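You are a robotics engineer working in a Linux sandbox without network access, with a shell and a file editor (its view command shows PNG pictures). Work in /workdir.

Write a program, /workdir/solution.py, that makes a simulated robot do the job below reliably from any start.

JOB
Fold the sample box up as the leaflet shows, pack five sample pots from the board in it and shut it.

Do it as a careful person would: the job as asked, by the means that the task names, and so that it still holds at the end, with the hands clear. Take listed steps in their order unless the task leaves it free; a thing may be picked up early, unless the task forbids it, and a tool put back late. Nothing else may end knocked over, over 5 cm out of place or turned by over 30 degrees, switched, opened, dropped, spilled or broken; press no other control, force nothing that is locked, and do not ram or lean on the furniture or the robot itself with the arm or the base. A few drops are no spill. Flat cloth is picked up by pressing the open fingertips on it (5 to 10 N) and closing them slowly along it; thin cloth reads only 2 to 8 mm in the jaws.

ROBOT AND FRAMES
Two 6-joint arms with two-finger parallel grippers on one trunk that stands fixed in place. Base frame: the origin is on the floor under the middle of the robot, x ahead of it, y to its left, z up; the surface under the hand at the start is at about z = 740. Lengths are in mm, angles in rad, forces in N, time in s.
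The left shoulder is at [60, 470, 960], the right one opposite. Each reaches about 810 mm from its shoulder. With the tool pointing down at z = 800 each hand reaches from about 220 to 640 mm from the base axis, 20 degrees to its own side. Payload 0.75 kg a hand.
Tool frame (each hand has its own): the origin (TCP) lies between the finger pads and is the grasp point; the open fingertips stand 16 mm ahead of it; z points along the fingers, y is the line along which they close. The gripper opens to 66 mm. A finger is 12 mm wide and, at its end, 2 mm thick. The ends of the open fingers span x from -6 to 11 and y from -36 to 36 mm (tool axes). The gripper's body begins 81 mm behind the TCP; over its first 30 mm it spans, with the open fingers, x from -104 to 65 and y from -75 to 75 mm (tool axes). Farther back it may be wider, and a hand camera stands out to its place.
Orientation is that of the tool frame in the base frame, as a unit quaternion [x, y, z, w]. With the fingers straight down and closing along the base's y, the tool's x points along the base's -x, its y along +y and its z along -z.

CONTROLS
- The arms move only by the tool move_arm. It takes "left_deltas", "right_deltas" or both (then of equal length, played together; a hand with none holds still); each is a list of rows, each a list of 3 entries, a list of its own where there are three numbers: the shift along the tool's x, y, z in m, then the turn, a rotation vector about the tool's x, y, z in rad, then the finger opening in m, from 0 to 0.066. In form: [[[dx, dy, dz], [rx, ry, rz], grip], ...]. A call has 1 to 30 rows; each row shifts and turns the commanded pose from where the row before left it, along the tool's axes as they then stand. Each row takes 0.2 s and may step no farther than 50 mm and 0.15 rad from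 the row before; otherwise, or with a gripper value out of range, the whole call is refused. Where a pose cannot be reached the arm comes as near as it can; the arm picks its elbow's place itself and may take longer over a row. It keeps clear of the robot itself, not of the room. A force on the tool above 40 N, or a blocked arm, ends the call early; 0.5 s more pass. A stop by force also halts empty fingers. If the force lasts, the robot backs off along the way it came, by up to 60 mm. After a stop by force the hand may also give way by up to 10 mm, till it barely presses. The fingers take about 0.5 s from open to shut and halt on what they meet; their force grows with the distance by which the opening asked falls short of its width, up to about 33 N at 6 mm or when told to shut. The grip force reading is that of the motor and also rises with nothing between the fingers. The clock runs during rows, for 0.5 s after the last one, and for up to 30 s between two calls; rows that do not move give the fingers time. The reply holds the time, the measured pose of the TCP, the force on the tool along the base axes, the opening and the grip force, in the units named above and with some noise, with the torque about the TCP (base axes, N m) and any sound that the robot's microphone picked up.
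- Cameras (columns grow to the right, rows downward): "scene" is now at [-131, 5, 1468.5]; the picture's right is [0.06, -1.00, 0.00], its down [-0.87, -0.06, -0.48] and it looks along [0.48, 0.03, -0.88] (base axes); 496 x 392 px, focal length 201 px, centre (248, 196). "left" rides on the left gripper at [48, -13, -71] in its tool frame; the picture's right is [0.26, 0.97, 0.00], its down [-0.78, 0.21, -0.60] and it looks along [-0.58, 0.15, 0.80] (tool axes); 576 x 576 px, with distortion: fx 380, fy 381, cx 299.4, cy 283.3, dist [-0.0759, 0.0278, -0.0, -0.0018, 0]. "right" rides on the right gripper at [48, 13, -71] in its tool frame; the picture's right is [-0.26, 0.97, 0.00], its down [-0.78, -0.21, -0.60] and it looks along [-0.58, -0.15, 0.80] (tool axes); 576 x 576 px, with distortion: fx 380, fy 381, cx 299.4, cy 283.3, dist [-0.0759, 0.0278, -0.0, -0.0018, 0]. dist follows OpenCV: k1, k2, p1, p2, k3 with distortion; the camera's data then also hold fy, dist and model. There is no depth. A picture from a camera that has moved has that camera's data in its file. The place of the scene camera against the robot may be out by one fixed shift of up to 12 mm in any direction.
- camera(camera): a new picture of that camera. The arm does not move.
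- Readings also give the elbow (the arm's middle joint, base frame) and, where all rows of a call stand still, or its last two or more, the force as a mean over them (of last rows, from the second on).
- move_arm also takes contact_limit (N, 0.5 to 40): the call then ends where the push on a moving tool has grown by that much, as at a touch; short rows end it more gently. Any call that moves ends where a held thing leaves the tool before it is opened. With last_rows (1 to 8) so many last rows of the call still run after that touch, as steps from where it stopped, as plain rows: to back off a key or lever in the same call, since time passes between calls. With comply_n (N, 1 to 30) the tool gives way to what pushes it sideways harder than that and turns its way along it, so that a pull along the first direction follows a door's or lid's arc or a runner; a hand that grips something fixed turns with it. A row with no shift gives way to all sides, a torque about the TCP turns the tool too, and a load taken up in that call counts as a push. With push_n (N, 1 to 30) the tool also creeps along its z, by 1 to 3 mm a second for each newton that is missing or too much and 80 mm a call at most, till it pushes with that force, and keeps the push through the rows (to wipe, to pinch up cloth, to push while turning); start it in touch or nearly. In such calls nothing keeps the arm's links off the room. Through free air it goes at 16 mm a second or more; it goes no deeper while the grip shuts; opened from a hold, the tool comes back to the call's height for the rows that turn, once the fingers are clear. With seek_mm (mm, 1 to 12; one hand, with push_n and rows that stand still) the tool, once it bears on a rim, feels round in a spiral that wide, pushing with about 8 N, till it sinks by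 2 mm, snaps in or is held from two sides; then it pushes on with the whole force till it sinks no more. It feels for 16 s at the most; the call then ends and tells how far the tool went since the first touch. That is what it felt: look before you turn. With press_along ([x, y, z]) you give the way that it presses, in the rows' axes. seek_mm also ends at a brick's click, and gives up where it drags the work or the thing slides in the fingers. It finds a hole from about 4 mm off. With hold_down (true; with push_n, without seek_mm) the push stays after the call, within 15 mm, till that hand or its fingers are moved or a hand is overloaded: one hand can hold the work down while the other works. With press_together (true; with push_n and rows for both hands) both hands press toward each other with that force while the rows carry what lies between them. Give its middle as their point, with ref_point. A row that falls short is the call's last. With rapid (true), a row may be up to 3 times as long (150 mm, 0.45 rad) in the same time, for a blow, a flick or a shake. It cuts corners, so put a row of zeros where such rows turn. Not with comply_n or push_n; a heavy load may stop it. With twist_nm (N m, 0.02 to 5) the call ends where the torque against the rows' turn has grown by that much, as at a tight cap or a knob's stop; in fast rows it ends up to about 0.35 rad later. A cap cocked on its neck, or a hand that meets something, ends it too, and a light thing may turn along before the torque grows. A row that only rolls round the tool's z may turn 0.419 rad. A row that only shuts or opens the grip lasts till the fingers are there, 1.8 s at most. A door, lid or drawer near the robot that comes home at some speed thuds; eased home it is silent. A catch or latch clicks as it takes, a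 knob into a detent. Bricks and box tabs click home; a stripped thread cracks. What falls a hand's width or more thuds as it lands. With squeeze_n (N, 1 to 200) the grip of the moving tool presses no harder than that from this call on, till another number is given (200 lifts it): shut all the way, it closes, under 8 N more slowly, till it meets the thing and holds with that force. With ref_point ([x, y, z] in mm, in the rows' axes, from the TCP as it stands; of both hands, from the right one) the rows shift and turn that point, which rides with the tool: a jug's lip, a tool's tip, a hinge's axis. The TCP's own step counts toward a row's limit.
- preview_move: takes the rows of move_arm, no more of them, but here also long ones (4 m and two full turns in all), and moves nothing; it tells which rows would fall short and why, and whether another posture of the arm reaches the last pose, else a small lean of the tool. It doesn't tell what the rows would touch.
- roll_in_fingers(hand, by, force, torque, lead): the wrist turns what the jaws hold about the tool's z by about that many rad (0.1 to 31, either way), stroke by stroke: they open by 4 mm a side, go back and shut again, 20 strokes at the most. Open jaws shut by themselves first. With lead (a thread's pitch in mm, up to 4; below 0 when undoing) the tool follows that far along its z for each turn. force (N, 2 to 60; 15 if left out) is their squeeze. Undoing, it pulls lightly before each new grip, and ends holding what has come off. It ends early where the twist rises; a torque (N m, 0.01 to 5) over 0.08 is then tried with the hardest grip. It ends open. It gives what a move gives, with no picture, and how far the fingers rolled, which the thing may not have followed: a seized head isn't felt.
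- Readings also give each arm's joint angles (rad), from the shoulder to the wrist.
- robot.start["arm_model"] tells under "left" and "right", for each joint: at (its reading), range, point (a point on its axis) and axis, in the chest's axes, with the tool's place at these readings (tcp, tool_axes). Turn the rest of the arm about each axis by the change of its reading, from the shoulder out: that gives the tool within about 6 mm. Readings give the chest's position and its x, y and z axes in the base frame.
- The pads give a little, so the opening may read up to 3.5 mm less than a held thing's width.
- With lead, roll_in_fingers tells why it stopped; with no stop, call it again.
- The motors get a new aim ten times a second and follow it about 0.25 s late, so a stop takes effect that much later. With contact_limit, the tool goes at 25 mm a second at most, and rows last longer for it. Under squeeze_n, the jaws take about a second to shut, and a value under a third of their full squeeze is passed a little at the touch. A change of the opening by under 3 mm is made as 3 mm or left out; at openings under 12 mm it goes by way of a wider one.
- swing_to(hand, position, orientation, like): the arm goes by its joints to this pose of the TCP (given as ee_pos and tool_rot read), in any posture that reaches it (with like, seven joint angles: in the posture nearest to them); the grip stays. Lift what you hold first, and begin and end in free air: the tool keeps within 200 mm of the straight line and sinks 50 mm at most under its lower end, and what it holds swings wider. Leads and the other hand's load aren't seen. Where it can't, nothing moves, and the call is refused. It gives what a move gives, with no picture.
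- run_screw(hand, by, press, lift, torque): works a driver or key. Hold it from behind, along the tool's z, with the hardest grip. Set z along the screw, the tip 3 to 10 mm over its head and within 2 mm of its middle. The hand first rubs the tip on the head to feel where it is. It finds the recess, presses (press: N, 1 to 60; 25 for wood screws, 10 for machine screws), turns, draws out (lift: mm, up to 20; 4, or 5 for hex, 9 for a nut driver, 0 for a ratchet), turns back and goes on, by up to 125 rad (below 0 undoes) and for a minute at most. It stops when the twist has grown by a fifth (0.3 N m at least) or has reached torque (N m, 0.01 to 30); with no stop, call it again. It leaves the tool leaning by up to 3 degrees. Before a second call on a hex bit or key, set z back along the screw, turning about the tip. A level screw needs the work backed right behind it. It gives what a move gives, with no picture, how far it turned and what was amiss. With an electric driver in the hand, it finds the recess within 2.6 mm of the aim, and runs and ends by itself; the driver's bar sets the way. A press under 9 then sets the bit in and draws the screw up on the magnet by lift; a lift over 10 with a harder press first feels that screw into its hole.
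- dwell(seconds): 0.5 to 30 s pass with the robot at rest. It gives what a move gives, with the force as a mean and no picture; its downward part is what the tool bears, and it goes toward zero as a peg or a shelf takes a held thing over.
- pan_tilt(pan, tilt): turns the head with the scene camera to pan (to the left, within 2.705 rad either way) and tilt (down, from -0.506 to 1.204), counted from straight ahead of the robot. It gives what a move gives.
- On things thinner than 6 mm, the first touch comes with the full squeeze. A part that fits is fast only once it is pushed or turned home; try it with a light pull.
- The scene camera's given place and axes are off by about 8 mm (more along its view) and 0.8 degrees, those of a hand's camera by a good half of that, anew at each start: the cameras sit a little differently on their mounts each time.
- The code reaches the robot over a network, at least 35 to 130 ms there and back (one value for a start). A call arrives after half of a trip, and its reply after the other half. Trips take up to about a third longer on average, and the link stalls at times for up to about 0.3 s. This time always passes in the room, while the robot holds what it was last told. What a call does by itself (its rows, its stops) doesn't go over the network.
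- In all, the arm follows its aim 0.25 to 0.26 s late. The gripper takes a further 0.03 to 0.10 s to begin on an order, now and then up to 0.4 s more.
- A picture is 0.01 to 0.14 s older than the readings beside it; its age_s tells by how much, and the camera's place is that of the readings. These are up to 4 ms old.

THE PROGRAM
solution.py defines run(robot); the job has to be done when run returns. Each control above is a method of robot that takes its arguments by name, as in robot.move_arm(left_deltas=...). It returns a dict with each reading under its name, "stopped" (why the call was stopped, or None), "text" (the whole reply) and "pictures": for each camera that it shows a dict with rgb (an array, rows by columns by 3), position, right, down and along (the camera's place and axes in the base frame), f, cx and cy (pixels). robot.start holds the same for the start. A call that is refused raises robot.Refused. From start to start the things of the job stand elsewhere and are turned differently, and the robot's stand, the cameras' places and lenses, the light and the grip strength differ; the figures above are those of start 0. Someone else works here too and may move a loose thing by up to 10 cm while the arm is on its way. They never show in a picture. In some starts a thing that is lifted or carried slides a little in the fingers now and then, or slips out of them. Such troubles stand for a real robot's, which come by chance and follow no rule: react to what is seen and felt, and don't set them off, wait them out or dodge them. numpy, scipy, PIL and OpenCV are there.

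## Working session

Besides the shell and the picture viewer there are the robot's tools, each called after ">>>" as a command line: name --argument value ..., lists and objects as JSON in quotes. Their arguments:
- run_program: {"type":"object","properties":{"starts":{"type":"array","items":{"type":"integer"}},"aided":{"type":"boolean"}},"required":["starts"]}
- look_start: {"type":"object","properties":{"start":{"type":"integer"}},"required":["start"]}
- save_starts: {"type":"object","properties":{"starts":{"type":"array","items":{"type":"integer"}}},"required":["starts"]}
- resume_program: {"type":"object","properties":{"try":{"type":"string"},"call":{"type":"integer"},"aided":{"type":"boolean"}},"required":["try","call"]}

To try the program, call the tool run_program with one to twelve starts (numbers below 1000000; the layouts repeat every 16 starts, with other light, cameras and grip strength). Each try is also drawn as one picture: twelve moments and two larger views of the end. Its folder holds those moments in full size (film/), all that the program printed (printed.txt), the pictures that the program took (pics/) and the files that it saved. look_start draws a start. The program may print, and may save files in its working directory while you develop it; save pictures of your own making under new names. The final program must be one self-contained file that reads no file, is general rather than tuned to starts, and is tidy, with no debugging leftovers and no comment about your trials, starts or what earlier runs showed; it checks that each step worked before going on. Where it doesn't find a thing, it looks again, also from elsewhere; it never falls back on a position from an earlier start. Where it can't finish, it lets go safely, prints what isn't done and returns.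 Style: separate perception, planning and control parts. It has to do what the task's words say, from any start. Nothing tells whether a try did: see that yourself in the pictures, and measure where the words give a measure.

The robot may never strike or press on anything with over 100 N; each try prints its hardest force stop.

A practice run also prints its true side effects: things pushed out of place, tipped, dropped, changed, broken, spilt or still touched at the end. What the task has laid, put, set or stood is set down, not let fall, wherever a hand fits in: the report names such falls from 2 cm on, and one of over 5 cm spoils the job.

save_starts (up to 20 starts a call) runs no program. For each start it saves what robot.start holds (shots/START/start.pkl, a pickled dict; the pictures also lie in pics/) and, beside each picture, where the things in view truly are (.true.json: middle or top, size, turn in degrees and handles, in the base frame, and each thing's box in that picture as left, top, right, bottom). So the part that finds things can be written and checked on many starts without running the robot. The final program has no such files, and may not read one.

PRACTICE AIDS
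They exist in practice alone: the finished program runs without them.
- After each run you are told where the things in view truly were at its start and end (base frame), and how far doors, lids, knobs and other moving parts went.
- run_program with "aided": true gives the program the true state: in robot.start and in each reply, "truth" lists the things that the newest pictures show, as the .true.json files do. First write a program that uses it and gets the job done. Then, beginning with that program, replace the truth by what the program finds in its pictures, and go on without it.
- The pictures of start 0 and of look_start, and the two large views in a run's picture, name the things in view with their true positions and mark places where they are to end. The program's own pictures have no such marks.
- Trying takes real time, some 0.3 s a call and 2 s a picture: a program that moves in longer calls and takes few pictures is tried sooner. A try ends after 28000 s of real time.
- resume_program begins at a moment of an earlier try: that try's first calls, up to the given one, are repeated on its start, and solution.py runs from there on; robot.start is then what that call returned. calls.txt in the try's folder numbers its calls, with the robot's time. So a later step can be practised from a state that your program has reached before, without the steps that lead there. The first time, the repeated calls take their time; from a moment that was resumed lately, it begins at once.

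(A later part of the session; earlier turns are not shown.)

```bash
cd /workdir && sed -n '/^class Stroke/,$p' src/a_base.py
```

```text
class Stroke:
    """Poses of a hand in a row, with the finger gap, the opening to ask for, and the force to exert at the tip."""
    tcp: np.ndarray
    rot: np.ndarray
    tip: np.ndarray
    gap: np.ndarray
    grip: np.ndarray
    force: np.ndarray

    @staticmethod
    def of_tip(points, rot, gap=0.0, side=0, grip=None, force=(0, 0, 0)):
        points, rot = np.atleast_2d(np.asarray(points, float)), np.asarray(rot, float).reshape(-1, 3, 3)
        count = max(len(points), len(rot), np.size(gap), np.size(grip), len(np.atleast_2d(force)))
        rot, gap = np.broadcast_to(rot, (count, 3, 3)), np.broadcast_to(np.asarray(gap, float), count)
        points = np.broadcast_to(points, (count, 3))
        grip = np.clip(np.broadcast_to(gap if grip is None else grip, count), 0, FULL_GAP)
        return Stroke(points - rotate(rot, fingertip(rot, side, gap)), rot, points, gap, grip,
                      np.broadcast_to(np.asarray(force, float), (count, 3)))

    @staticmethod
    def of_pads(points, rot, gap=0.0):
        """Poses with the middle of the finger pads at these points."""
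        return Stroke.of_tip(points + rotate(rot, fingertip(rot) - PADS), rot, gap)

    def __len__(self):
        return len(self.tcp)

    def __add__(self, other):
        return Stroke(*(np.concatenate(pair) for pair in zip(vars(self).values(), vars(other).values())))

    def __getitem__(self, rows):
        rows = [rows] if np.isscalar(rows) else rows
        return Stroke(*(part[rows] for part in vars(self).values()))

    def placed(self, frame):
        return Stroke(frame.out(self.tcp), frame.rot @ self.rot, frame.out(self.tip), self.gap, self.grip,
                      self.force @ frame.rot.T)

    def shifted(self, by):
        return replace(self, tcp=self.tcp + by, tip=self.tip + by)

    def turned(self, rot):
        """The same way of the tip, with the hand turned about it."""
        return replace(self, tcp=self.tip + (self.tcp - self.tip) @ rot.T, rot=rot @ self.rot)

    def onward(self, by, step):
        """A straight move on from the last pose."""
        shifts = ramp(np.zeros(3), by, step)
        return self[[-1] * len(shifts)].shifted(shifts)

    def pushing(self, force):
        return replace(self, force=np.broadcast_to(np.asarray(force, float), self.force.shape))

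    def widened(self, by):
        """The same way of one fingertip, with the other finger so much farther from it."""
        across = self.rot[..., 1]
        side = np.sign(((self.tip - self.tcp) * across).sum(-1, keepdims=True))
        return replace(self, tcp=self.tcp - side * across * by / 2, gap=self.gap + by,
                       grip=np.clip(self.grip + by, 0, FULL_GAP))

    def shut(self):
        return replace(self, grip=np.zeros(len(self)))

    def opened(self, gap):
        return replace(self, gap=np.full(len(self), float(gap)), grip=np.full(len(self), float(gap)))


# ======================================================================================================================
# Models: the box and the things around it
# ======================================================================================================================

CARD = 3.0
POT_RADIUS, POT_HEIGHT, POT_LID, POT_COUNT = 21.0, 25.0, 9.0, 5
BOARD_HALF = (80.0, 120.0, 4.5)
LEAFLET_SHEET = np.array([(-210, -96.5, 0), (210, -96.5, 0), (210, 40, 265), (-210, 40, 265)])
TAB_SPAN, TAB_LENGTH, SLOT_SPAN, SLOT_ROW = (39, 72), 2.8, (38, 74), (-69.5, -65.5)


@dataclass
class Panel:
    """A panel of the flat blank: its outline, the middle of its crease, and the heading from it to its parent."""
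    parent: str
    crease: tuple
    heading: float
    outline: list

    def __post_init__(self):
        self.outline = np.array(self.outline, float)
        self.frame = Frame.flat(*self.crease, self.heading)
        self.length = -self.frame.into(vectors(*self.outline.T, 0))[:, 0].min()

    def mirrored(self):
        return Panel(self.parent.replace('right', 'left'), (-self.crease[0], self.crease[1]), 180 - self.heading,
                     self.outline[::-1] * (-1, 1))

    def folded(self, angle):
        """The move that takes the flat panel to this angle against its parent."""
        hinge = self.frame.origin + Z * CARD / 2
        rot = self.frame.rot @ turn(1, angle) @ self.frame.rot.T
        return Frame(hinge - rot @ hinge, rot)


def cut_blank():
    def both(half):
        return half + [(-x, y) for x, y in half[::-1]]

    panels = {
        'base': Panel('', (0, 0), 0, both([(101.5, -74), (101.5, 74)])),
        'right side': Panel('base', (101.5, 0), 180, [(101.5, -70.7), (150.8, -70.7), (150.8, 70.8), (101.5, 70.8)]),
        'right front ear': Panel('right side', (126, -70.7), 90,
                                 [(104.2, -70.7), (104.2, -129.8), (139, -129.8), (148.7, -110), (148.7, -70.7)]),
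        'right back ear': Panel('right side', (126, 70.8), -90,
                                [(103.5, 70.8), (148.5, 70.8), (148.5, 108.5), (138.5, 128.6), (103.5, 128.6)]),
        'front wall': Panel('base', (0, -74), 90, both([(102.4, -123.4), (102.4, -74)])),
        'wall top': Panel('front wall', (0, -123.4), 90, both([(98.3, -130.1), (98.5, -123.4)])),
        'inner wall': Panel('wall top', (0, -130.1), 90, both([(96.7, -175.6), (98.3, -130.1)])),
        'back wall': Panel('base', (0, 74), -90, both([(101.3, 74), (101.3, 123.2)])),
        'lid': Panel('back wall', (0, 123.2), -90, both([(96.8, 123.2), (96.8, 261.2)])),
        'right lid wing': Panel('lid', (96.8, 207), 180, [(96.8, 129), (106.5, 133), (115.8, 140.7), (125.7, 153.5),
                                                          (136.4, 174.6), (136.4, 239), (96.8, 253.8)]),
        'lid flap': Panel('lid', (0, 261.5), -90, both([(90.8, 261.5), (79.3, 300)])),
    }
    panels.update({name.replace('right', 'left'): p.mirrored() for name, p in panels.items() if 'right' in name})
    return panels


PANELS = cut_blank()


def lineage(name):
    """A panel and those that it hangs on."""
    return [name] + lineage(PANELS[name].parent) if name else []


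@dataclass
class Box:
    x: float
    y: float
    yaw: float
    angles: dict = field(default_factory=lambda: dict.fromkeys(list(PANELS)[1:], 0.0))

    @property
    def frame(self):
        return on_table(self.place)

    @property
    def place(self):
        return np.array([self.x, self.y, self.yaw])

    def at(self, place):
        return Box(*map(float, place), dict(self.angles))

    def bent(self, angles):
        return Box(self.x, self.y, self.yaw, {**self.angles, **angles})

    def panel_frames(self):
        """For each panel, the frame that takes its points in the flat blank to where they now are."""
        frames = {'base': self.frame}
        for name, angle in self.angles.items():
            frames[name] = frames[PANELS[name].parent] @ PANELS[name].folded(angle)
        return frames

    def solids(self):
        result = {}
        for name, frame in self.panel_frames().items():
            low, high = PANELS[name].outline.min(0), PANELS[name].outline.max(0)
            result[name] = Solid(frame @ Frame.flat(*(low + high) / 2, 0, CARD / 2), (*(high - low) / 2, CARD / 2))
        return result

    def raised_solids(self):
        return {name: solid for name, solid in self.solids().items() if solid.frame.origin[2] > TABLE_Z + 1.5 * CARD}

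    def rim(self, step, hung_on=('base',)):
        """Points along the outlines of these panels and of all that hang on them."""
        rims = [np.empty((0, 3))]
        for name, frame in self.panel_frames().items():
            if set(lineage(name)) & set(hung_on):
                corners = np.r_[PANELS[name].outline, PANELS[name].outline[:1]]
                rims.append(frame.out(polyline(vectors(*corners.T, CARD / 2), step)[1:]))
        return np.concatenate(rims)


def apart(box, other):
    """How far the corners of two bases lie from each other, at the most."""
    corners = vectors(*PANELS['base'].outline.T, 0)
    return np.linalg.norm(box.frame.out(corners) - other.frame.out(corners), axis=1).max()


def on_table(place):
    return Frame.flat(*place, TABLE_Z)


def board_solid(place):
    return Solid(on_table(place) @ Frame.flat(0, 0, 0, BOARD_HALF[2]), BOARD_HALF)


def leaflet_solids(place):
    """The leaning sheet and the plate that it stands on."""
    if place is None:
        return []
    (half, foot, _), (_, top, height) = LEAFLET_SHEET[1:3]
    sheet = Frame(np.array([0, (foot + top) / 2, height / 2]), turn(0, np.degrees(np.arctan2(height, top - foot))))
    return [Solid(on_table(place) @ sheet, (half, np.hypot(height, top - foot) / 2, 2)),
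            Solid(on_table(place) @ Frame.flat(0, 0, 0, 10), (half, -foot, 10))]


def pot_solid(foot, margin=0.0):
    radius, half = POT_RADIUS + margin, POT_HEIGHT / 2
    return Solid(Frame.flat(foot[0], foot[1], 0, foot[2] + half), (radius, radius, half + margin), radius)


@dataclass
class World:
    """All that is known of the table: places of box, board and leaflet, feet of loose pots, spots of packed ones."""
    box: Box
    board: np.ndarray
    leaflet: np.ndarray
    pots: list
    packed: list = field(default_factory=list)

    def things(self):
        return [board_solid(self.board), *leaflet_solids(self.leaflet), *map(pot_solid, self.pots)]

    def fixtures(self):
        return [PLINTH, COLUMN, *self.things()]

    def screens(self):
        """The things that may hide a part of the box."""
        return self.things() + self.contents()

    def contents(self):
        return [pot_solid(self.box.frame.out([x, y, CARD])) for x, y in self.packed]

    def foot(self, x, y):
        """The point on which a pot would stand here: in the box, on the board or on the table."""
        point = np.array([x, y, TABLE_Z])
        if self.in_box(point):
            return point + CARD * Z
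        return point + 2 * BOARD_HALF[2] * Z if board_solid(self.board).distance(point + Z) < 0 else point

    def in_box(self, point):
        return bool((np.abs(self.box.frame.into(point)[:2]) < PANELS['base'].outline.max(0)).all())

    def may_stand(self, x, y):
        """Whether a pot outside the box can be here."""
        point, solids = self.foot(x, y) + POT_HEIGHT * Z, [PLINTH, *leaflet_solids(self.leaflet)]
        return not self.in_box(point) and all(solid.distance(point) > 0 for solid in solids)

    def without(self, pot):
        return replace(self, pots=[other for other in self.pots if np.linalg.norm(other - pot) > POT_RADIUS])

    def bent(self, angles):
        return replace(self, box=self.box.bent(angles))

    def at(self, place):
        return replace(self, box=self.box.at(place))
```

```bash
cd /workdir && cat src/d_control.py; cat dev/h.py; cat dev/l7.py; cat dev/l9.py; cat dev/full.py; cat mk.sh
```

```text
# ======================================================================================================================
# Control
# ======================================================================================================================

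SAG = np.array([0.0, 2.1, 2.0, 6.0, 3.0, 0.0]) / 1000
FRICTION = np.array([0.3, 5.6, 4.5, 2.3, 3.3, 2.5]) / 1000
FRICTION_PER_LOAD = np.array([0.0, 1.0, 1.0, 5.0, 3.0, 0.0]) / 1000
ROW_SHIFT, ROW_TURN, ROW_JOINT, ROWS_PER_CALL, MOST_PAUSES, MOST_ERROR = 42.0, 0.14, 0.17, 30, 8, 9.0


@dataclass
class Servo:
    """What is known of one arm: the joint angles ordered and aimed at, and the way that each joint last went."""
    ordered: np.ndarray
    aim: np.ndarray
    grip: float
    drift: np.ndarray = field(default_factory=lambda: np.zeros(6))


class Rig:
    """Moves the soft arms to true poses, allowing for their calibration, sag, friction and load."""

    def __init__(self, robot):
        self.robot, self.reading, self.clicks = robot, robot.start, 0
        self.calibration = first_calibrations(robot.start)
        self.servo = {hand: Servo(self.read_joints(hand), self.read_joints(hand), self.gap(hand)) for hand in HANDS}

    def forget_calibration(self):
        self.calibration = first_calibrations(self.robot.start)

    def read_joints(self, hand):
        return read_joints(self.reading, hand)

    def joints(self, hand):
        return self.read_joints(hand) + self.calibration[hand].joints

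    def gap(self, hand):
        return read_gap(self.reading, hand)

    def balls(self, hand):
        return Arm(hand, self.joints(hand)).balls(self.gap(hand))[None]

    def force(self, hand):
        return np.array(self.reading[hand + '_ft_force'], float)

    def pose(self, hand, side=0):
        """Where the hand truly is, as a stroke of one pose."""
        arm, gap = Arm(hand, self.joints(hand)), self.gap(hand)
        tip = arm.tcp + self.calibration[hand].shift + arm.rot @ fingertip(arm.rot, side, gap)
        return Stroke.of_tip(tip, arm.rot, gap, side, self.servo[hand].grip)

    def locate(self, hand, stroke):
        """Where the point of the hand truly is that the stroke's last pose has as its tip."""
        now = self.pose(hand)
        return now.tcp[0] + now.rot[0] @ stroke.rot[-1].T @ (stroke.tip[-1] - stroke.tcp[-1])

    def within_reach(self, hand, stroke):
        return joint_room(solve_arm(hand, stroke.tcp - self.calibration[hand].shift, stroke.rot)) > -15

    def follow(self, hand, stroke, **options):
        """Plays a stroke; tells whether it ran to its end."""
        calibration = self.calibration[hand]
        if not self.within_reach(hand, stroke).all():
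            raise Trouble(f'a pose is beyond the reach of the {hand} arm')
        joints = solve_arm(hand, stroke.tcp - calibration.shift, stroke.rot)
        load = Arm(hand, joints).torques(stroke.tip - calibration.shift, stroke.force)
        return self.follow_joints(hand, joints, stroke.grip, load, **options)

    def follow_joints(self, hand, joints, grips, load=0.0, carrying=False, **options):
        """Unless a thing is being carried, it is no reason to stop that the fingers lose touch."""
        servo, other = self.servo[hand], self.servo[OTHER[hand]]
        orders, grips = self.orders_for(hand, joints, load), np.broadcast_to(grips, len(joints))
        done, pauses = 0, 0
        while done < len(orders):
            rows, served, kept = [], [], other.ordered
            for number in range(done, len(orders)):
                more = self.rows_between(hand, servo.ordered, orders[number], grips[number])
                if len(rows) + len(more) > ROWS_PER_CALL and rows:
                    break
                rows, served = rows + more, served + [number] * len(more)
                servo.ordered, servo.grip = orders[number], float(grips[number])
            done = served[-1] + 1
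            if not self.call('move_arm', **{hand + '_deltas': rows}, **options):
                row, pauses = re.search(r'row (\d+).*left the tool', self.reading['stopped']), pauses + 1
                if carrying or not row or pauses > MOST_PAUSES:
                    return False
                self.restore(OTHER[hand], kept)
                done = min(served[int(row[1]) - 1] + 1, len(orders) - 1)
        return True

    def orders_for(self, hand, joints, load):
        servo, aims = self.servo[hand], joints - self.calibration[hand].joints
        weights = Arm(hand, joints).weight_torques()
        orders = aims + load / JOINT_STIFFNESS - SAG * weights
        for aim, order, weight in zip(aims, orders, weights):
            servo.drift, servo.aim = np.clip(servo.drift + (aim - servo.aim) / 0.004, -1, 1), aim
            order += servo.drift * (FRICTION + FRICTION_PER_LOAD * np.abs(weight))
        return np.clip(orders, JOINT_RANGE[:, 0] + 0.002, JOINT_RANGE[:, 1] - 0.002)

    def restore(self, hand, order):
        """Gives a hand back the order that a stop has taken from it."""
        servo = self.servo[hand]
        rows, servo.ordered = self.rows_between(hand, servo.ordered, order, servo.grip), order
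        self.call('move_arm', **{hand + '_deltas': rows})

    @staticmethod
    def rows_between(hand, start, end, grip):
        for count in itertools.count(max(1, int(np.ceil(np.abs(end - start).max() / ROW_JOINT)))):
            arm = Arm(hand, np.linspace(start, end, count + 1))
            back = np.swapaxes(arm.rot[:-1], 1, 2)
            shifts, turns = rotate(back, np.diff(arm.tcp, axis=0)), to_rotvec(back @ arm.rot[1:])
            if np.linalg.norm(shifts, axis=1).max() <= ROW_SHIFT and np.linalg.norm(turns, axis=1).max() <= ROW_TURN:
                return [[list(shift / 1000), list(by), float(grip) / 1000] for shift, by in zip(shifts, turns)]

    def call(self, control, **arguments):
        try:
            self.reading = getattr(self.robot, control)(**arguments)
        except self.robot.Refused as refusal:
            for hand in HANDS:
                self.lose_step(hand)
            raise Trouble(f'{control} was refused: {refusal}') from None
        self.clicks += str(self.reading.get('heard')).count('click')
        if self.reading['stopped']:
            for hand in HANDS:
                self.lose_step(hand)
        return not self.reading['stopped']

    def lose_step(self, hand):
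        """After a stop the robot holds the arm where it is, without pushing; its aim is no longer known exactly."""
        self.servo[hand].ordered = self.read_joints(hand) - SAG * Arm(hand, self.joints(hand)).weight_torques()

    def regain_step(self, hand):
        """In free air, sets the robot's aim to the one on record, which rows can only change by steps."""
        arm = Arm(hand, self.servo[hand].ordered)
        with contextlib.suppress(Trouble):
            self.call('swing_to', hand=hand, position=arm.tcp.tolist(), like=list(self.reading[hand + '_joint angles']),
                      orientation=Rotation.from_matrix(arm.rot).as_quat().tolist())

    def move(self, hand, stroke, **options):
        if not self.follow(hand, stroke, **options):
            raise Trouble(f'the {hand} hand was stopped: {self.reading["stopped"]}')

    def wait(self, seconds):
        self.call('dwell', seconds=seconds)

    def touch(self, hand, stroke):
        """Follows a stroke that ends on a level surface, and sets the hand's height by it; tells the error found."""
        calibration = self.calibration[hand]
        self.move(hand, stroke)
        error = self.locate(hand, stroke)[2] - stroke.tip[-1, 2]
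        if abs(error) > MOST_ERROR:
            raise Trouble(f'the {hand} hand has not come down where it should')
        calibration.shift, self.servo[hand].aim = calibration.shift - Z * error, self.read_joints(hand)
        return error

    def press(self, hand, pose, newtons):
        """Feels for the level surface that the pose names, from just above it, and presses a fingertip on it."""
        calibration, shift = self.calibration[hand], self.calibration[hand].shift
        try:
            error = self.touch(hand, pose[[0] * 3].shifted(vectors(0, 0, [6, 3, 1])) + pose.pushing(-3 * Z))
            error += self.touch(hand, pose[[0, 0]].pushing(-newtons * Z))
            if abs(error) > MOST_ERROR or self.force(hand)[2] < newtons / 4:
                raise Trouble(f'the {hand} hand does not press where it should')
        except Trouble:
            calibration.shift = shift
            raise

    def picture(self, camera):
        self.wait(0.5)
        reply = self.robot.camera(camera=camera)
        return View(camera, reply['pictures'][camera], self.reading, self.calibration)


# ---- development harness ----
import pickle,glob,io,time,os,traceback
np.set_printoptions(precision=1,suppress=True,linewidth=220)
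G=globals()
import builtins,sys
OUT=[]
def print(*a,**k):
    OUT.append(' '.join(map(str,a)))
    if LOUD: builtins.print(*a,**k)
LOUD=False
def fail():
    t=traceback.format_exc(limit=-3);OUT.append(t);builtins.print(' | '.join(l.strip() for l in t.split('\n') if l.strip().startswith(('File','<','T','V','I','K','A','N')))[-400:])
class Pk(pickle.Pickler):
    def persistent_id(s,o):
        if isinstance(o,type) and G.get(o.__name__) is o and o.__module__==Trouble.__module__: return o.__name__
        if isinstance(o,Spy): return 'ROBOT'
class Up(pickle.Unpickler):
    robot=None
    def persistent_load(s,n): return s.robot if n=='ROBOT' else G[n]
def dumps(o): f=io.BytesIO();Pk(f).dump(o);return f.getvalue()
def loads(b,robot=None): u=Up(io.BytesIO(b));u.robot=robot;return u.load()
def ab(k): return ''.join(w[0] for w in k.split()).upper() if k!='lid' else 'LID'
class Spy:
    def __init__(s,robot):
        s.r,s.Refused,s.start,s.truth,s.n=robot,robot.Refused,robot.start,{},0;s.log=[];s.take(robot.start)
    def take(s,r):
        pots=[t for t in r.get('truth') or [] if t['name']=='sample pot' and 'centre' in t]
        if pots: s.truth['pots']=pots
        for t in r.get('truth') or []: s.truth[t['name'].replace('sample box ','')]=t
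        s.time=r.get('time',getattr(s,'time',0));s.last=r
    def __getattr__(s,k):
        f=getattr(s.r,k)
        def g(**kw):
            r=f(**kw);s.n+=1;s.take(r)
            s.log.append(f"{s.n} {k} "+' '.join(f"{h[0]} {np.round(r[h+'_ee_pos'],1)} F{np.round(r[h+'_ft_force'])} g{r[h+'_finger_gap']}" for h in HANDS if h+'_deltas' in kw)+f" {len(kw.get('left_deltas',kw.get('right_deltas',[])))}")
            if r.get('stopped') and 'left the tool' not in r['stopped']: print('\n'.join('      '+l for l in s.log[-3:]))
            if r.get('stopped'): print('   STOP',s.n,k,r['stopped'][:90])
            snd=[l for l in r.get('text','').split('\n') if re.search('click|sound|hear|thud|crack|microph',l)]
            if snd: print('   SOUND',s.n,snd,[k for k in r if re.search('sound|hear|mic',k)])
            if 'short' in r.get('text',''): print('   SHORT',s.n,[l for l in r['text'].split('\n') if 'short' in l][0][:160])
            return r
        return g
    def box(s):
        t=s.truth['sample box'];return Box(*t['centre'][:2],t['yaw'],{n:s.truth.get(n,{}).get('now',0.) for n in list(PANELS)[1:]})
LAST={}
def show(b):
    ch={k:a for k,a in b.angles.items() if abs(a-LAST.get(k,0))>1.5};LAST.update(ch)
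    return f"{b.x:.0f},{b.y:.0f},{b.yaw:.0f} "+' '.join(f'{ab(k)}:{a:.0f}' for k,a in ch.items())
class Dev(Job):
    snags=[];cheat=False;quiet=False;film=();false_alarm=False
    def __init__(s,robot,prev=None):
        s.spy=Spy(robot);s.marks={};s.looks=[];s.stage=None;s.extra={}
        if not robot.start.get('time',1)>0: Job.__init__(s,s.spy)
        else:
            for f in sorted(glob.glob('/workdir/runs/*/marks.pkl'))[::-1]:
                s.marks=pickle.load(open(f,'rb'))
                if any(abs(v[0]-robot.start['time'])<.35 for v in s.marks.values()): print(f);break
            else: raise Trouble('no mark')
            s.stage=min(list(s.marks)[::-1],key=lambda k:abs(s.marks[k][0]-robot.start['time']));t,s.spy.n,b=s.marks[s.stage]
            print('resume',s.stage,t,robot.start['time']);st,T=loads(b,s.spy);s.__dict__.update(st);s.spy.truth={**T,**s.spy.truth}
            s.marks={k:v for k,v in s.marks.items() if v[0]<=t}
    def state(s): return {k:v for k,v in s.__dict__.items() if k not in('spy','marks','looks','stage')}
    def mark(s,name):
        while name in s.marks: name+="'"
        r=s.rig.reading;s.rig.reading={k:v for k,v in r.items() if k!='pictures'}
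        s.marks[name]=(s.spy.time,s.spy.n,dumps((s.state(),s.spy.truth)));s.rig.reading=r
        print(f'== {name} call {s.spy.n} t {s.spy.time:.0f}',show(s.spy.box()) if 'sample box' in s.spy.truth else '')
    def do(s,name,f,*a):
        if name in s.marks: return
        f(*a);s.mark(name)
    def note(s,tag,*v):
        if not s.quiet: print('  ',tag,*[x if isinstance(x,str) else np.round(x,1) for x in v],'|',show(s.spy.box()) if 'sample box' in s.spy.truth else '')
    def tip(s,tag,hand,side=0):
        F=s.spy.box().frame;p=s.rig.pose(hand,side);s.note(f'{tag} {hand[0]}',F.into(p.tip[0]),s.rig.force(hand)@F.rot,s.rig.gap(hand))
    def trace(s,tag,hand,stroke,parts=1,**kw):
        for rows in np.array_split(np.arange(len(stroke)),parts):
            part=stroke[rows];s.rig.move(hand,part,**kw);F=s.world.box.frame
            s.note(tag,F.into(part.tip[-1]).round(),'err',(s.rig.locate(hand,part)-part.tip[-1])@F.rot,'F',(s.rig.force(hand)@F.rot).round(),s.rig.gap(hand))
            if s.film: s.spy.camera(camera=hand);print('      ',' '.join(f'{ab(k)} {s.spy.box().frame.into(s.spy.truth[k]["centre"]).round()}' for k in s.film))
    def sight(s,view,box,reach=0,sweep=0,in_doubt=(),held=()):
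        aided='sample box' in s.spy.truth
        if view is not getattr(Dev,'lastview',None): Dev.lastview=view;s.looks.append(dumps(dict(n=s.spy.n,world=s.world,reach=reach,in_doubt=in_doubt,truth=s.spy.box() if aided else None,views=[packview(view)])))
        b,share=Job.sight(s,view,box,reach,sweep,in_doubt,held)
        if aided:
            t=s.spy.box();d=b.place-t.place;d[2]=wrap(d[2])
            print('   fit',s.spy.n,view.camera[0],reach,f'{share:.2f}',d,' '.join(f'{ab(k)}:{a-t.angles[k]:+.0f}' for k,a in b.angles.items() if abs(a-t.angles[k])>6))
        else: print('   fit',s.spy.n,view.camera[0],reach,f'{share:.2f}',b.place)
        return b,share
    def mark_before(s,plan,step):
        print('  plan',step.name,plan.hand,round(plan.merit),plan.way.cost);s.mark('before '+step.name)
    def carry(s,plan):
        print('  carry',plan.hand,plan.start.round(),plan.goal.round(),round(plan.merit),'lean',np.degrees(np.arccos(-plan.pick.rot[0,2,2])).round())
        Job.carry(s,plan);s.mark('pot')
    def work(s):
        if s.world is None: s.survey();s.mark('survey')
        s.fold(FOLDING,PACKING+CLOSING)
        if 'pots' not in s.done: s.pack()
        s.fold(CLOSING)
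    def save(s):
        open('out.txt','w').write('\n'.join(OUT)+'\n');open('log.txt','w').write('\n'.join(s.spy.log));pickle.dump(s.marks,open('marks.pkl','wb'));pickle.dump(s.looks,open('looks.pkl','wb'))
def packview(v):
    d=dict(v.__dict__);d['tones']=cv2.imencode('.jpg',np.clip(np.exp(v.tones)-10,0,255).round().astype(np.uint8),[1,97,cv2.IMWRITE_JPEG_SAMPLING_FACTOR,cv2.IMWRITE_JPEG_SAMPLING_FACTOR_444])[1];d['blind']=np.packbits(v.blind);return d
def unpackview(d):
    v=View.__new__(View);v.__dict__.update(d);v.tones=np.log(cv2.imdecode(d['tones'],1).astype(np.float32)+10);v.blind=np.unpackbits(d['blind'])[:v.tones[...,0].size].reshape(v.tones.shape[:2])>0;return v
MOST_TROUBLES=3
class Dev7(Dev):
    def check(s,step):
        s.world=s.world.bent(step.result)
        s.look({},({},{}))
        t=s.spy.box()
        s.note('true',*[t.angles[n] for n in LID])
        s.world=s.world.bent({n:t.angles[n] for n in LID})
def run(robot):
    j=Dev7(robot);t=time.time()
    try: j.fold(FOLDING,PACKING+CLOSING)
    except Exception: fail()
    finally:
        builtins.print(len(j.done),'done',j.troubles,'troubles',j.left_undone()[:1],f'{time.time()-t:.0f}s');j.save()
def fold_wing(self, plan, step):
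        rig, hand = self.rig, plan.hand
        strokes = self.begin(plan)
        rig.move(hand, strokes['descend'])
        if 'around' in strokes:
            self.bend(hand, strokes)
            rig.move(hand, strokes['around'])
        self.note('around',np.degrees(np.arccos(-strokes['push'].rot[0,2,2])))
        self.trace('push',hand, strokes['push'],5)
        rig.move(hand, strokes['squeeze'], squeeze_n=25)
        rig.wait(SETTING_TIME)
        self.expect(hand, *DOUBLE_WALL, 'the wing has not come down on the lid')
        rig.move(hand, strokes['away'])
        self.note('away')
        self.let_go(plan)
Dev7.fold_wing=fold_wing
MOST_TROUBLES=1
class Dev7(Dev):
  def fold_wing(self, plan, step):
        rig, hand = self.rig, plan.hand
        strokes = self.begin(plan)
        rig.move(hand, strokes['descend'])
        if 'around' in strokes:
            self.bend(hand, strokes)
            rig.move(hand, strokes['around'])
        P=strokes['push'];rig.move(hand,P[:6])
        for i in range(6,len(P)):
            self.trace('push',hand,P[[i]]);self.spy.camera(camera=hand);t=self.spy.box();C=t.panel_frames()['lid']@PANELS[step.name].frame
            print('     in lid',C.into(rig.locate(hand,P[[i]])),[t.angles[n] for n in LID])
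        raise KeyboardInterrupt
def run(robot):
    j=Dev7(robot);t=time.time()
    try: j.fold(FOLDING,PACKING+CLOSING)
    except BaseException: fail()
    finally: j.save()
MOST_TROUBLES=12
def run(robot):
    j=Dev(robot);t=time.time()
    try: j.work();j.stand_clear()
    except Exception: fail()
    finally:
        builtins.print(len(j.done),'done',j.troubles,'troubles',j.left_undone()[:1],f'{time.time()-t:.0f}s');j.save()
#!/bin/bash
cd /workdir; cat src/a_base.py src/b_vision.py src/c_plan.py src/d_control.py src/e_job.py dev/h.py "$@" > solution.py; python -c "exec(open('solution.py').read())"
```

```bash
cd /workdir && sed -n '1,/^class Stroke/p' src/a_base.py | sed -n '1,400p' | grep -n "def hand_rot" -A14; grep -n "def ramp" -A8 src/a_base.py; grep -n "def polyline" -A8 src/a_base.py; grep -n "def fingertip" -A12 src/a_base.py; cat tmp/ed.py 2>/dev/null || cat ed.py; grep -v "   fit" runs/123_start100/out.txt | head -70
```

```text
236:def hand_rot(heading=0.0, tilt=0.0, lean=0.0, flip=1):
237-    """Fingers down, closing along the heading; the wrist tilts toward the heading and leans to the left of it.
238-
239-    The finger at flip * y of the tool is the one that lies ahead."""
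240-    upright = np.array([[0.0, flip, 0.0], [flip, 0.0, 0.0], [0.0, 0.0, -1.0]])
241-    return turn(2, heading) @ turn(1, tilt) @ turn(0, -np.asarray(lean, float)) @ upright
242-
243-
244-def fingertip(rot, side=0, gap=0.0):
245-    """In the tool frame, the lowest point of one finger's end (side +-1) or the point between the two (side 0)."""
246-    return vectors(4 - 5 * np.clip(10 * rot[..., 2, 0], -1, 1), np.multiply(side, gap) / 2, TIP_AHEAD)
247-
248-
249-@dataclass
250-class Stroke:
83:def ramp(start, end, step):
84-    """Even values after start, up to and with end, at most step apart."""
85-    start, end = np.asarray(start, float), np.asarray(end, float)
86-    count = max(1, int(np.ceil(np.linalg.norm(end - start) / step)))
87-    return np.linspace(start, end, count + 1)[1:]
88-
89-
90-def polyline(points, step):
91-    points = np.asarray(points, float)
90:def polyline(points, step):
91-    points = np.asarray(points, float)
92-    return np.concatenate([points[:1]] + [ramp(a, b, step) for a, b in zip(points, points[1:])])
93-
94-
95-@dataclass
96-class Frame:
97-    origin: np.ndarray
98-    rot: np.ndarray
244:def fingertip(rot, side=0, gap=0.0):
245-    """In the tool frame, the lowest point of one finger's end (side +-1) or the point between the two (side 0)."""
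246-    return vectors(4 - 5 * np.clip(10 * rot[..., 2, 0], -1, 1), np.multiply(side, gap) / 2, TIP_AHEAD)
247-
248-
249-@dataclass
250-class Stroke:
251-    """Poses of a hand in a row, with the finger gap, the opening to ask for, and the force to exert at the tip."""
252-    tcp: np.ndarray
253-    rot: np.ndarray
254-    tip: np.ndarray
255-    gap: np.ndarray
256-    grip: np.ndarray
def sub(f,a,b,n=1):
    f={'A':'src/a_base.py','B':'src/b_vision.py','C':'src/c_plan.py','D':'src/d_control.py','J':'src/e_job.py','H':'dev/h.py'}.get(f,f)
    s=open(f).read(); assert s.count(a)>=1,(f,a); assert n==0 or s.count(a)==1,('many',f,a); open(f,'w').write(s.replace(a,b))
def between(f,a,b,new):
    f={'A':'src/a_base.py','B':'src/b_vision.py','C':'src/c_plan.py','D':'src/d_control.py','J':'src/e_job.py','H':'dev/h.py'}.get(f,f)
    s=open(f).read(); assert s.count(a)==1,(f,a,s.count(a)); i=s.index(a); j=s.index(b,i+1); open(f,'w').write(s[:i]+new+s[j:])
/workdir/runs/122_start100/marks.pkl
resume front wall 770.5 770.6
   station [395.4  78.5 -10.2] | 359,179,150 RS:89 RFE:90 RBE:84 FW:90 WT:82 IW:97 LS:89 LFE:90 LBE:83
   the wall is no 2.0 | 360,179,150 
  plan back wall left 20 0.0
== before back wall call 310 t 816 390,78,-10 
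   seat -0.1 | 392,80,-10 
   rock 2.0 -3.1 -67.0 26.0 | 392,80,-10 LF:46
   prised | 392,80,-10 LF:21
   lifted | 392,81,-10 BW:12 LID:10 LF:24
   the flap is no 2.0 | 392,81,-10 BW:14 LF:21
   the flap has l 2.0 | 392,81,-10 RBE:90 BW:90 LID:6 LF:-4 LBE:90
   sunk | 392,82,-10 RBE:86 BW:46 LID:-0 LBE:86
   left | 392,82,-10 BW:42 LF:4
   true 41.9 -0.1 0.4 0.5 4.2 | 392,80,-10 
== back wall call 345 t 907 392,80,-10 
  plan left lid wing left 20 0
== before left lid wing call 345 t 907 392,80,-10 
   entered | 392,80,-10 
   the flap is no 2.0 | 397,81,-8 BW:38 LLW:11
   the flap has l 3.6 | 424,79,3 LID:4 LF:-9 LLW:144
   sunk | 390,68,-6 RBE:84 BW:31 LID:-3 LF:4 LBE:84 LLW:84
   left | 390,69,-7 BW:33
   true 33.1 -2.0 83.9 0.4 4.1 | 390,69,-7 
== left lid wing call 366 t 966 390,69,-7 
   station [395.8 280.2  22.2] | 390,69,-7 
   the wall is no 2.0 | 389,69,-7 
  plan right lid wing left 20 0
== before right lid wing call 380 t 1001 392,276,22 
   entered | 392,276,22 
   the flap is no 2.2 | 390,277,22 LID:1 RLW:12
   the flap has l 3.6 | 367,266,13 LID:4 RLW:145 LF:-16
   sunk | 397,266,21 LID:-2 RLW:84 LF:-3
   left | 397,265,21 
   true 32.7 -1.8 83.9 83.8 -3.0 | 397,265,21 
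== right lid wing call 402 t 1062 397,265,21 
  plan lid flap left 20 0.0
== before lid flap call 402 t 1062 397,265,21 
   entered | 397,265,21 
   the flap is no 2.2 | 397,263,22 LID:1 LF:28
   the flap has l 2.0 | 397,266,21 LF:115
   sunk | 396,264,21 LID:-0 LF:69
   left | 397,264,21 LF:67
   true 34.1 -0.3 83.9 83.8 67.0 | 397,264,21 
== lid flap call 422 t 1113 397,264,21 
```

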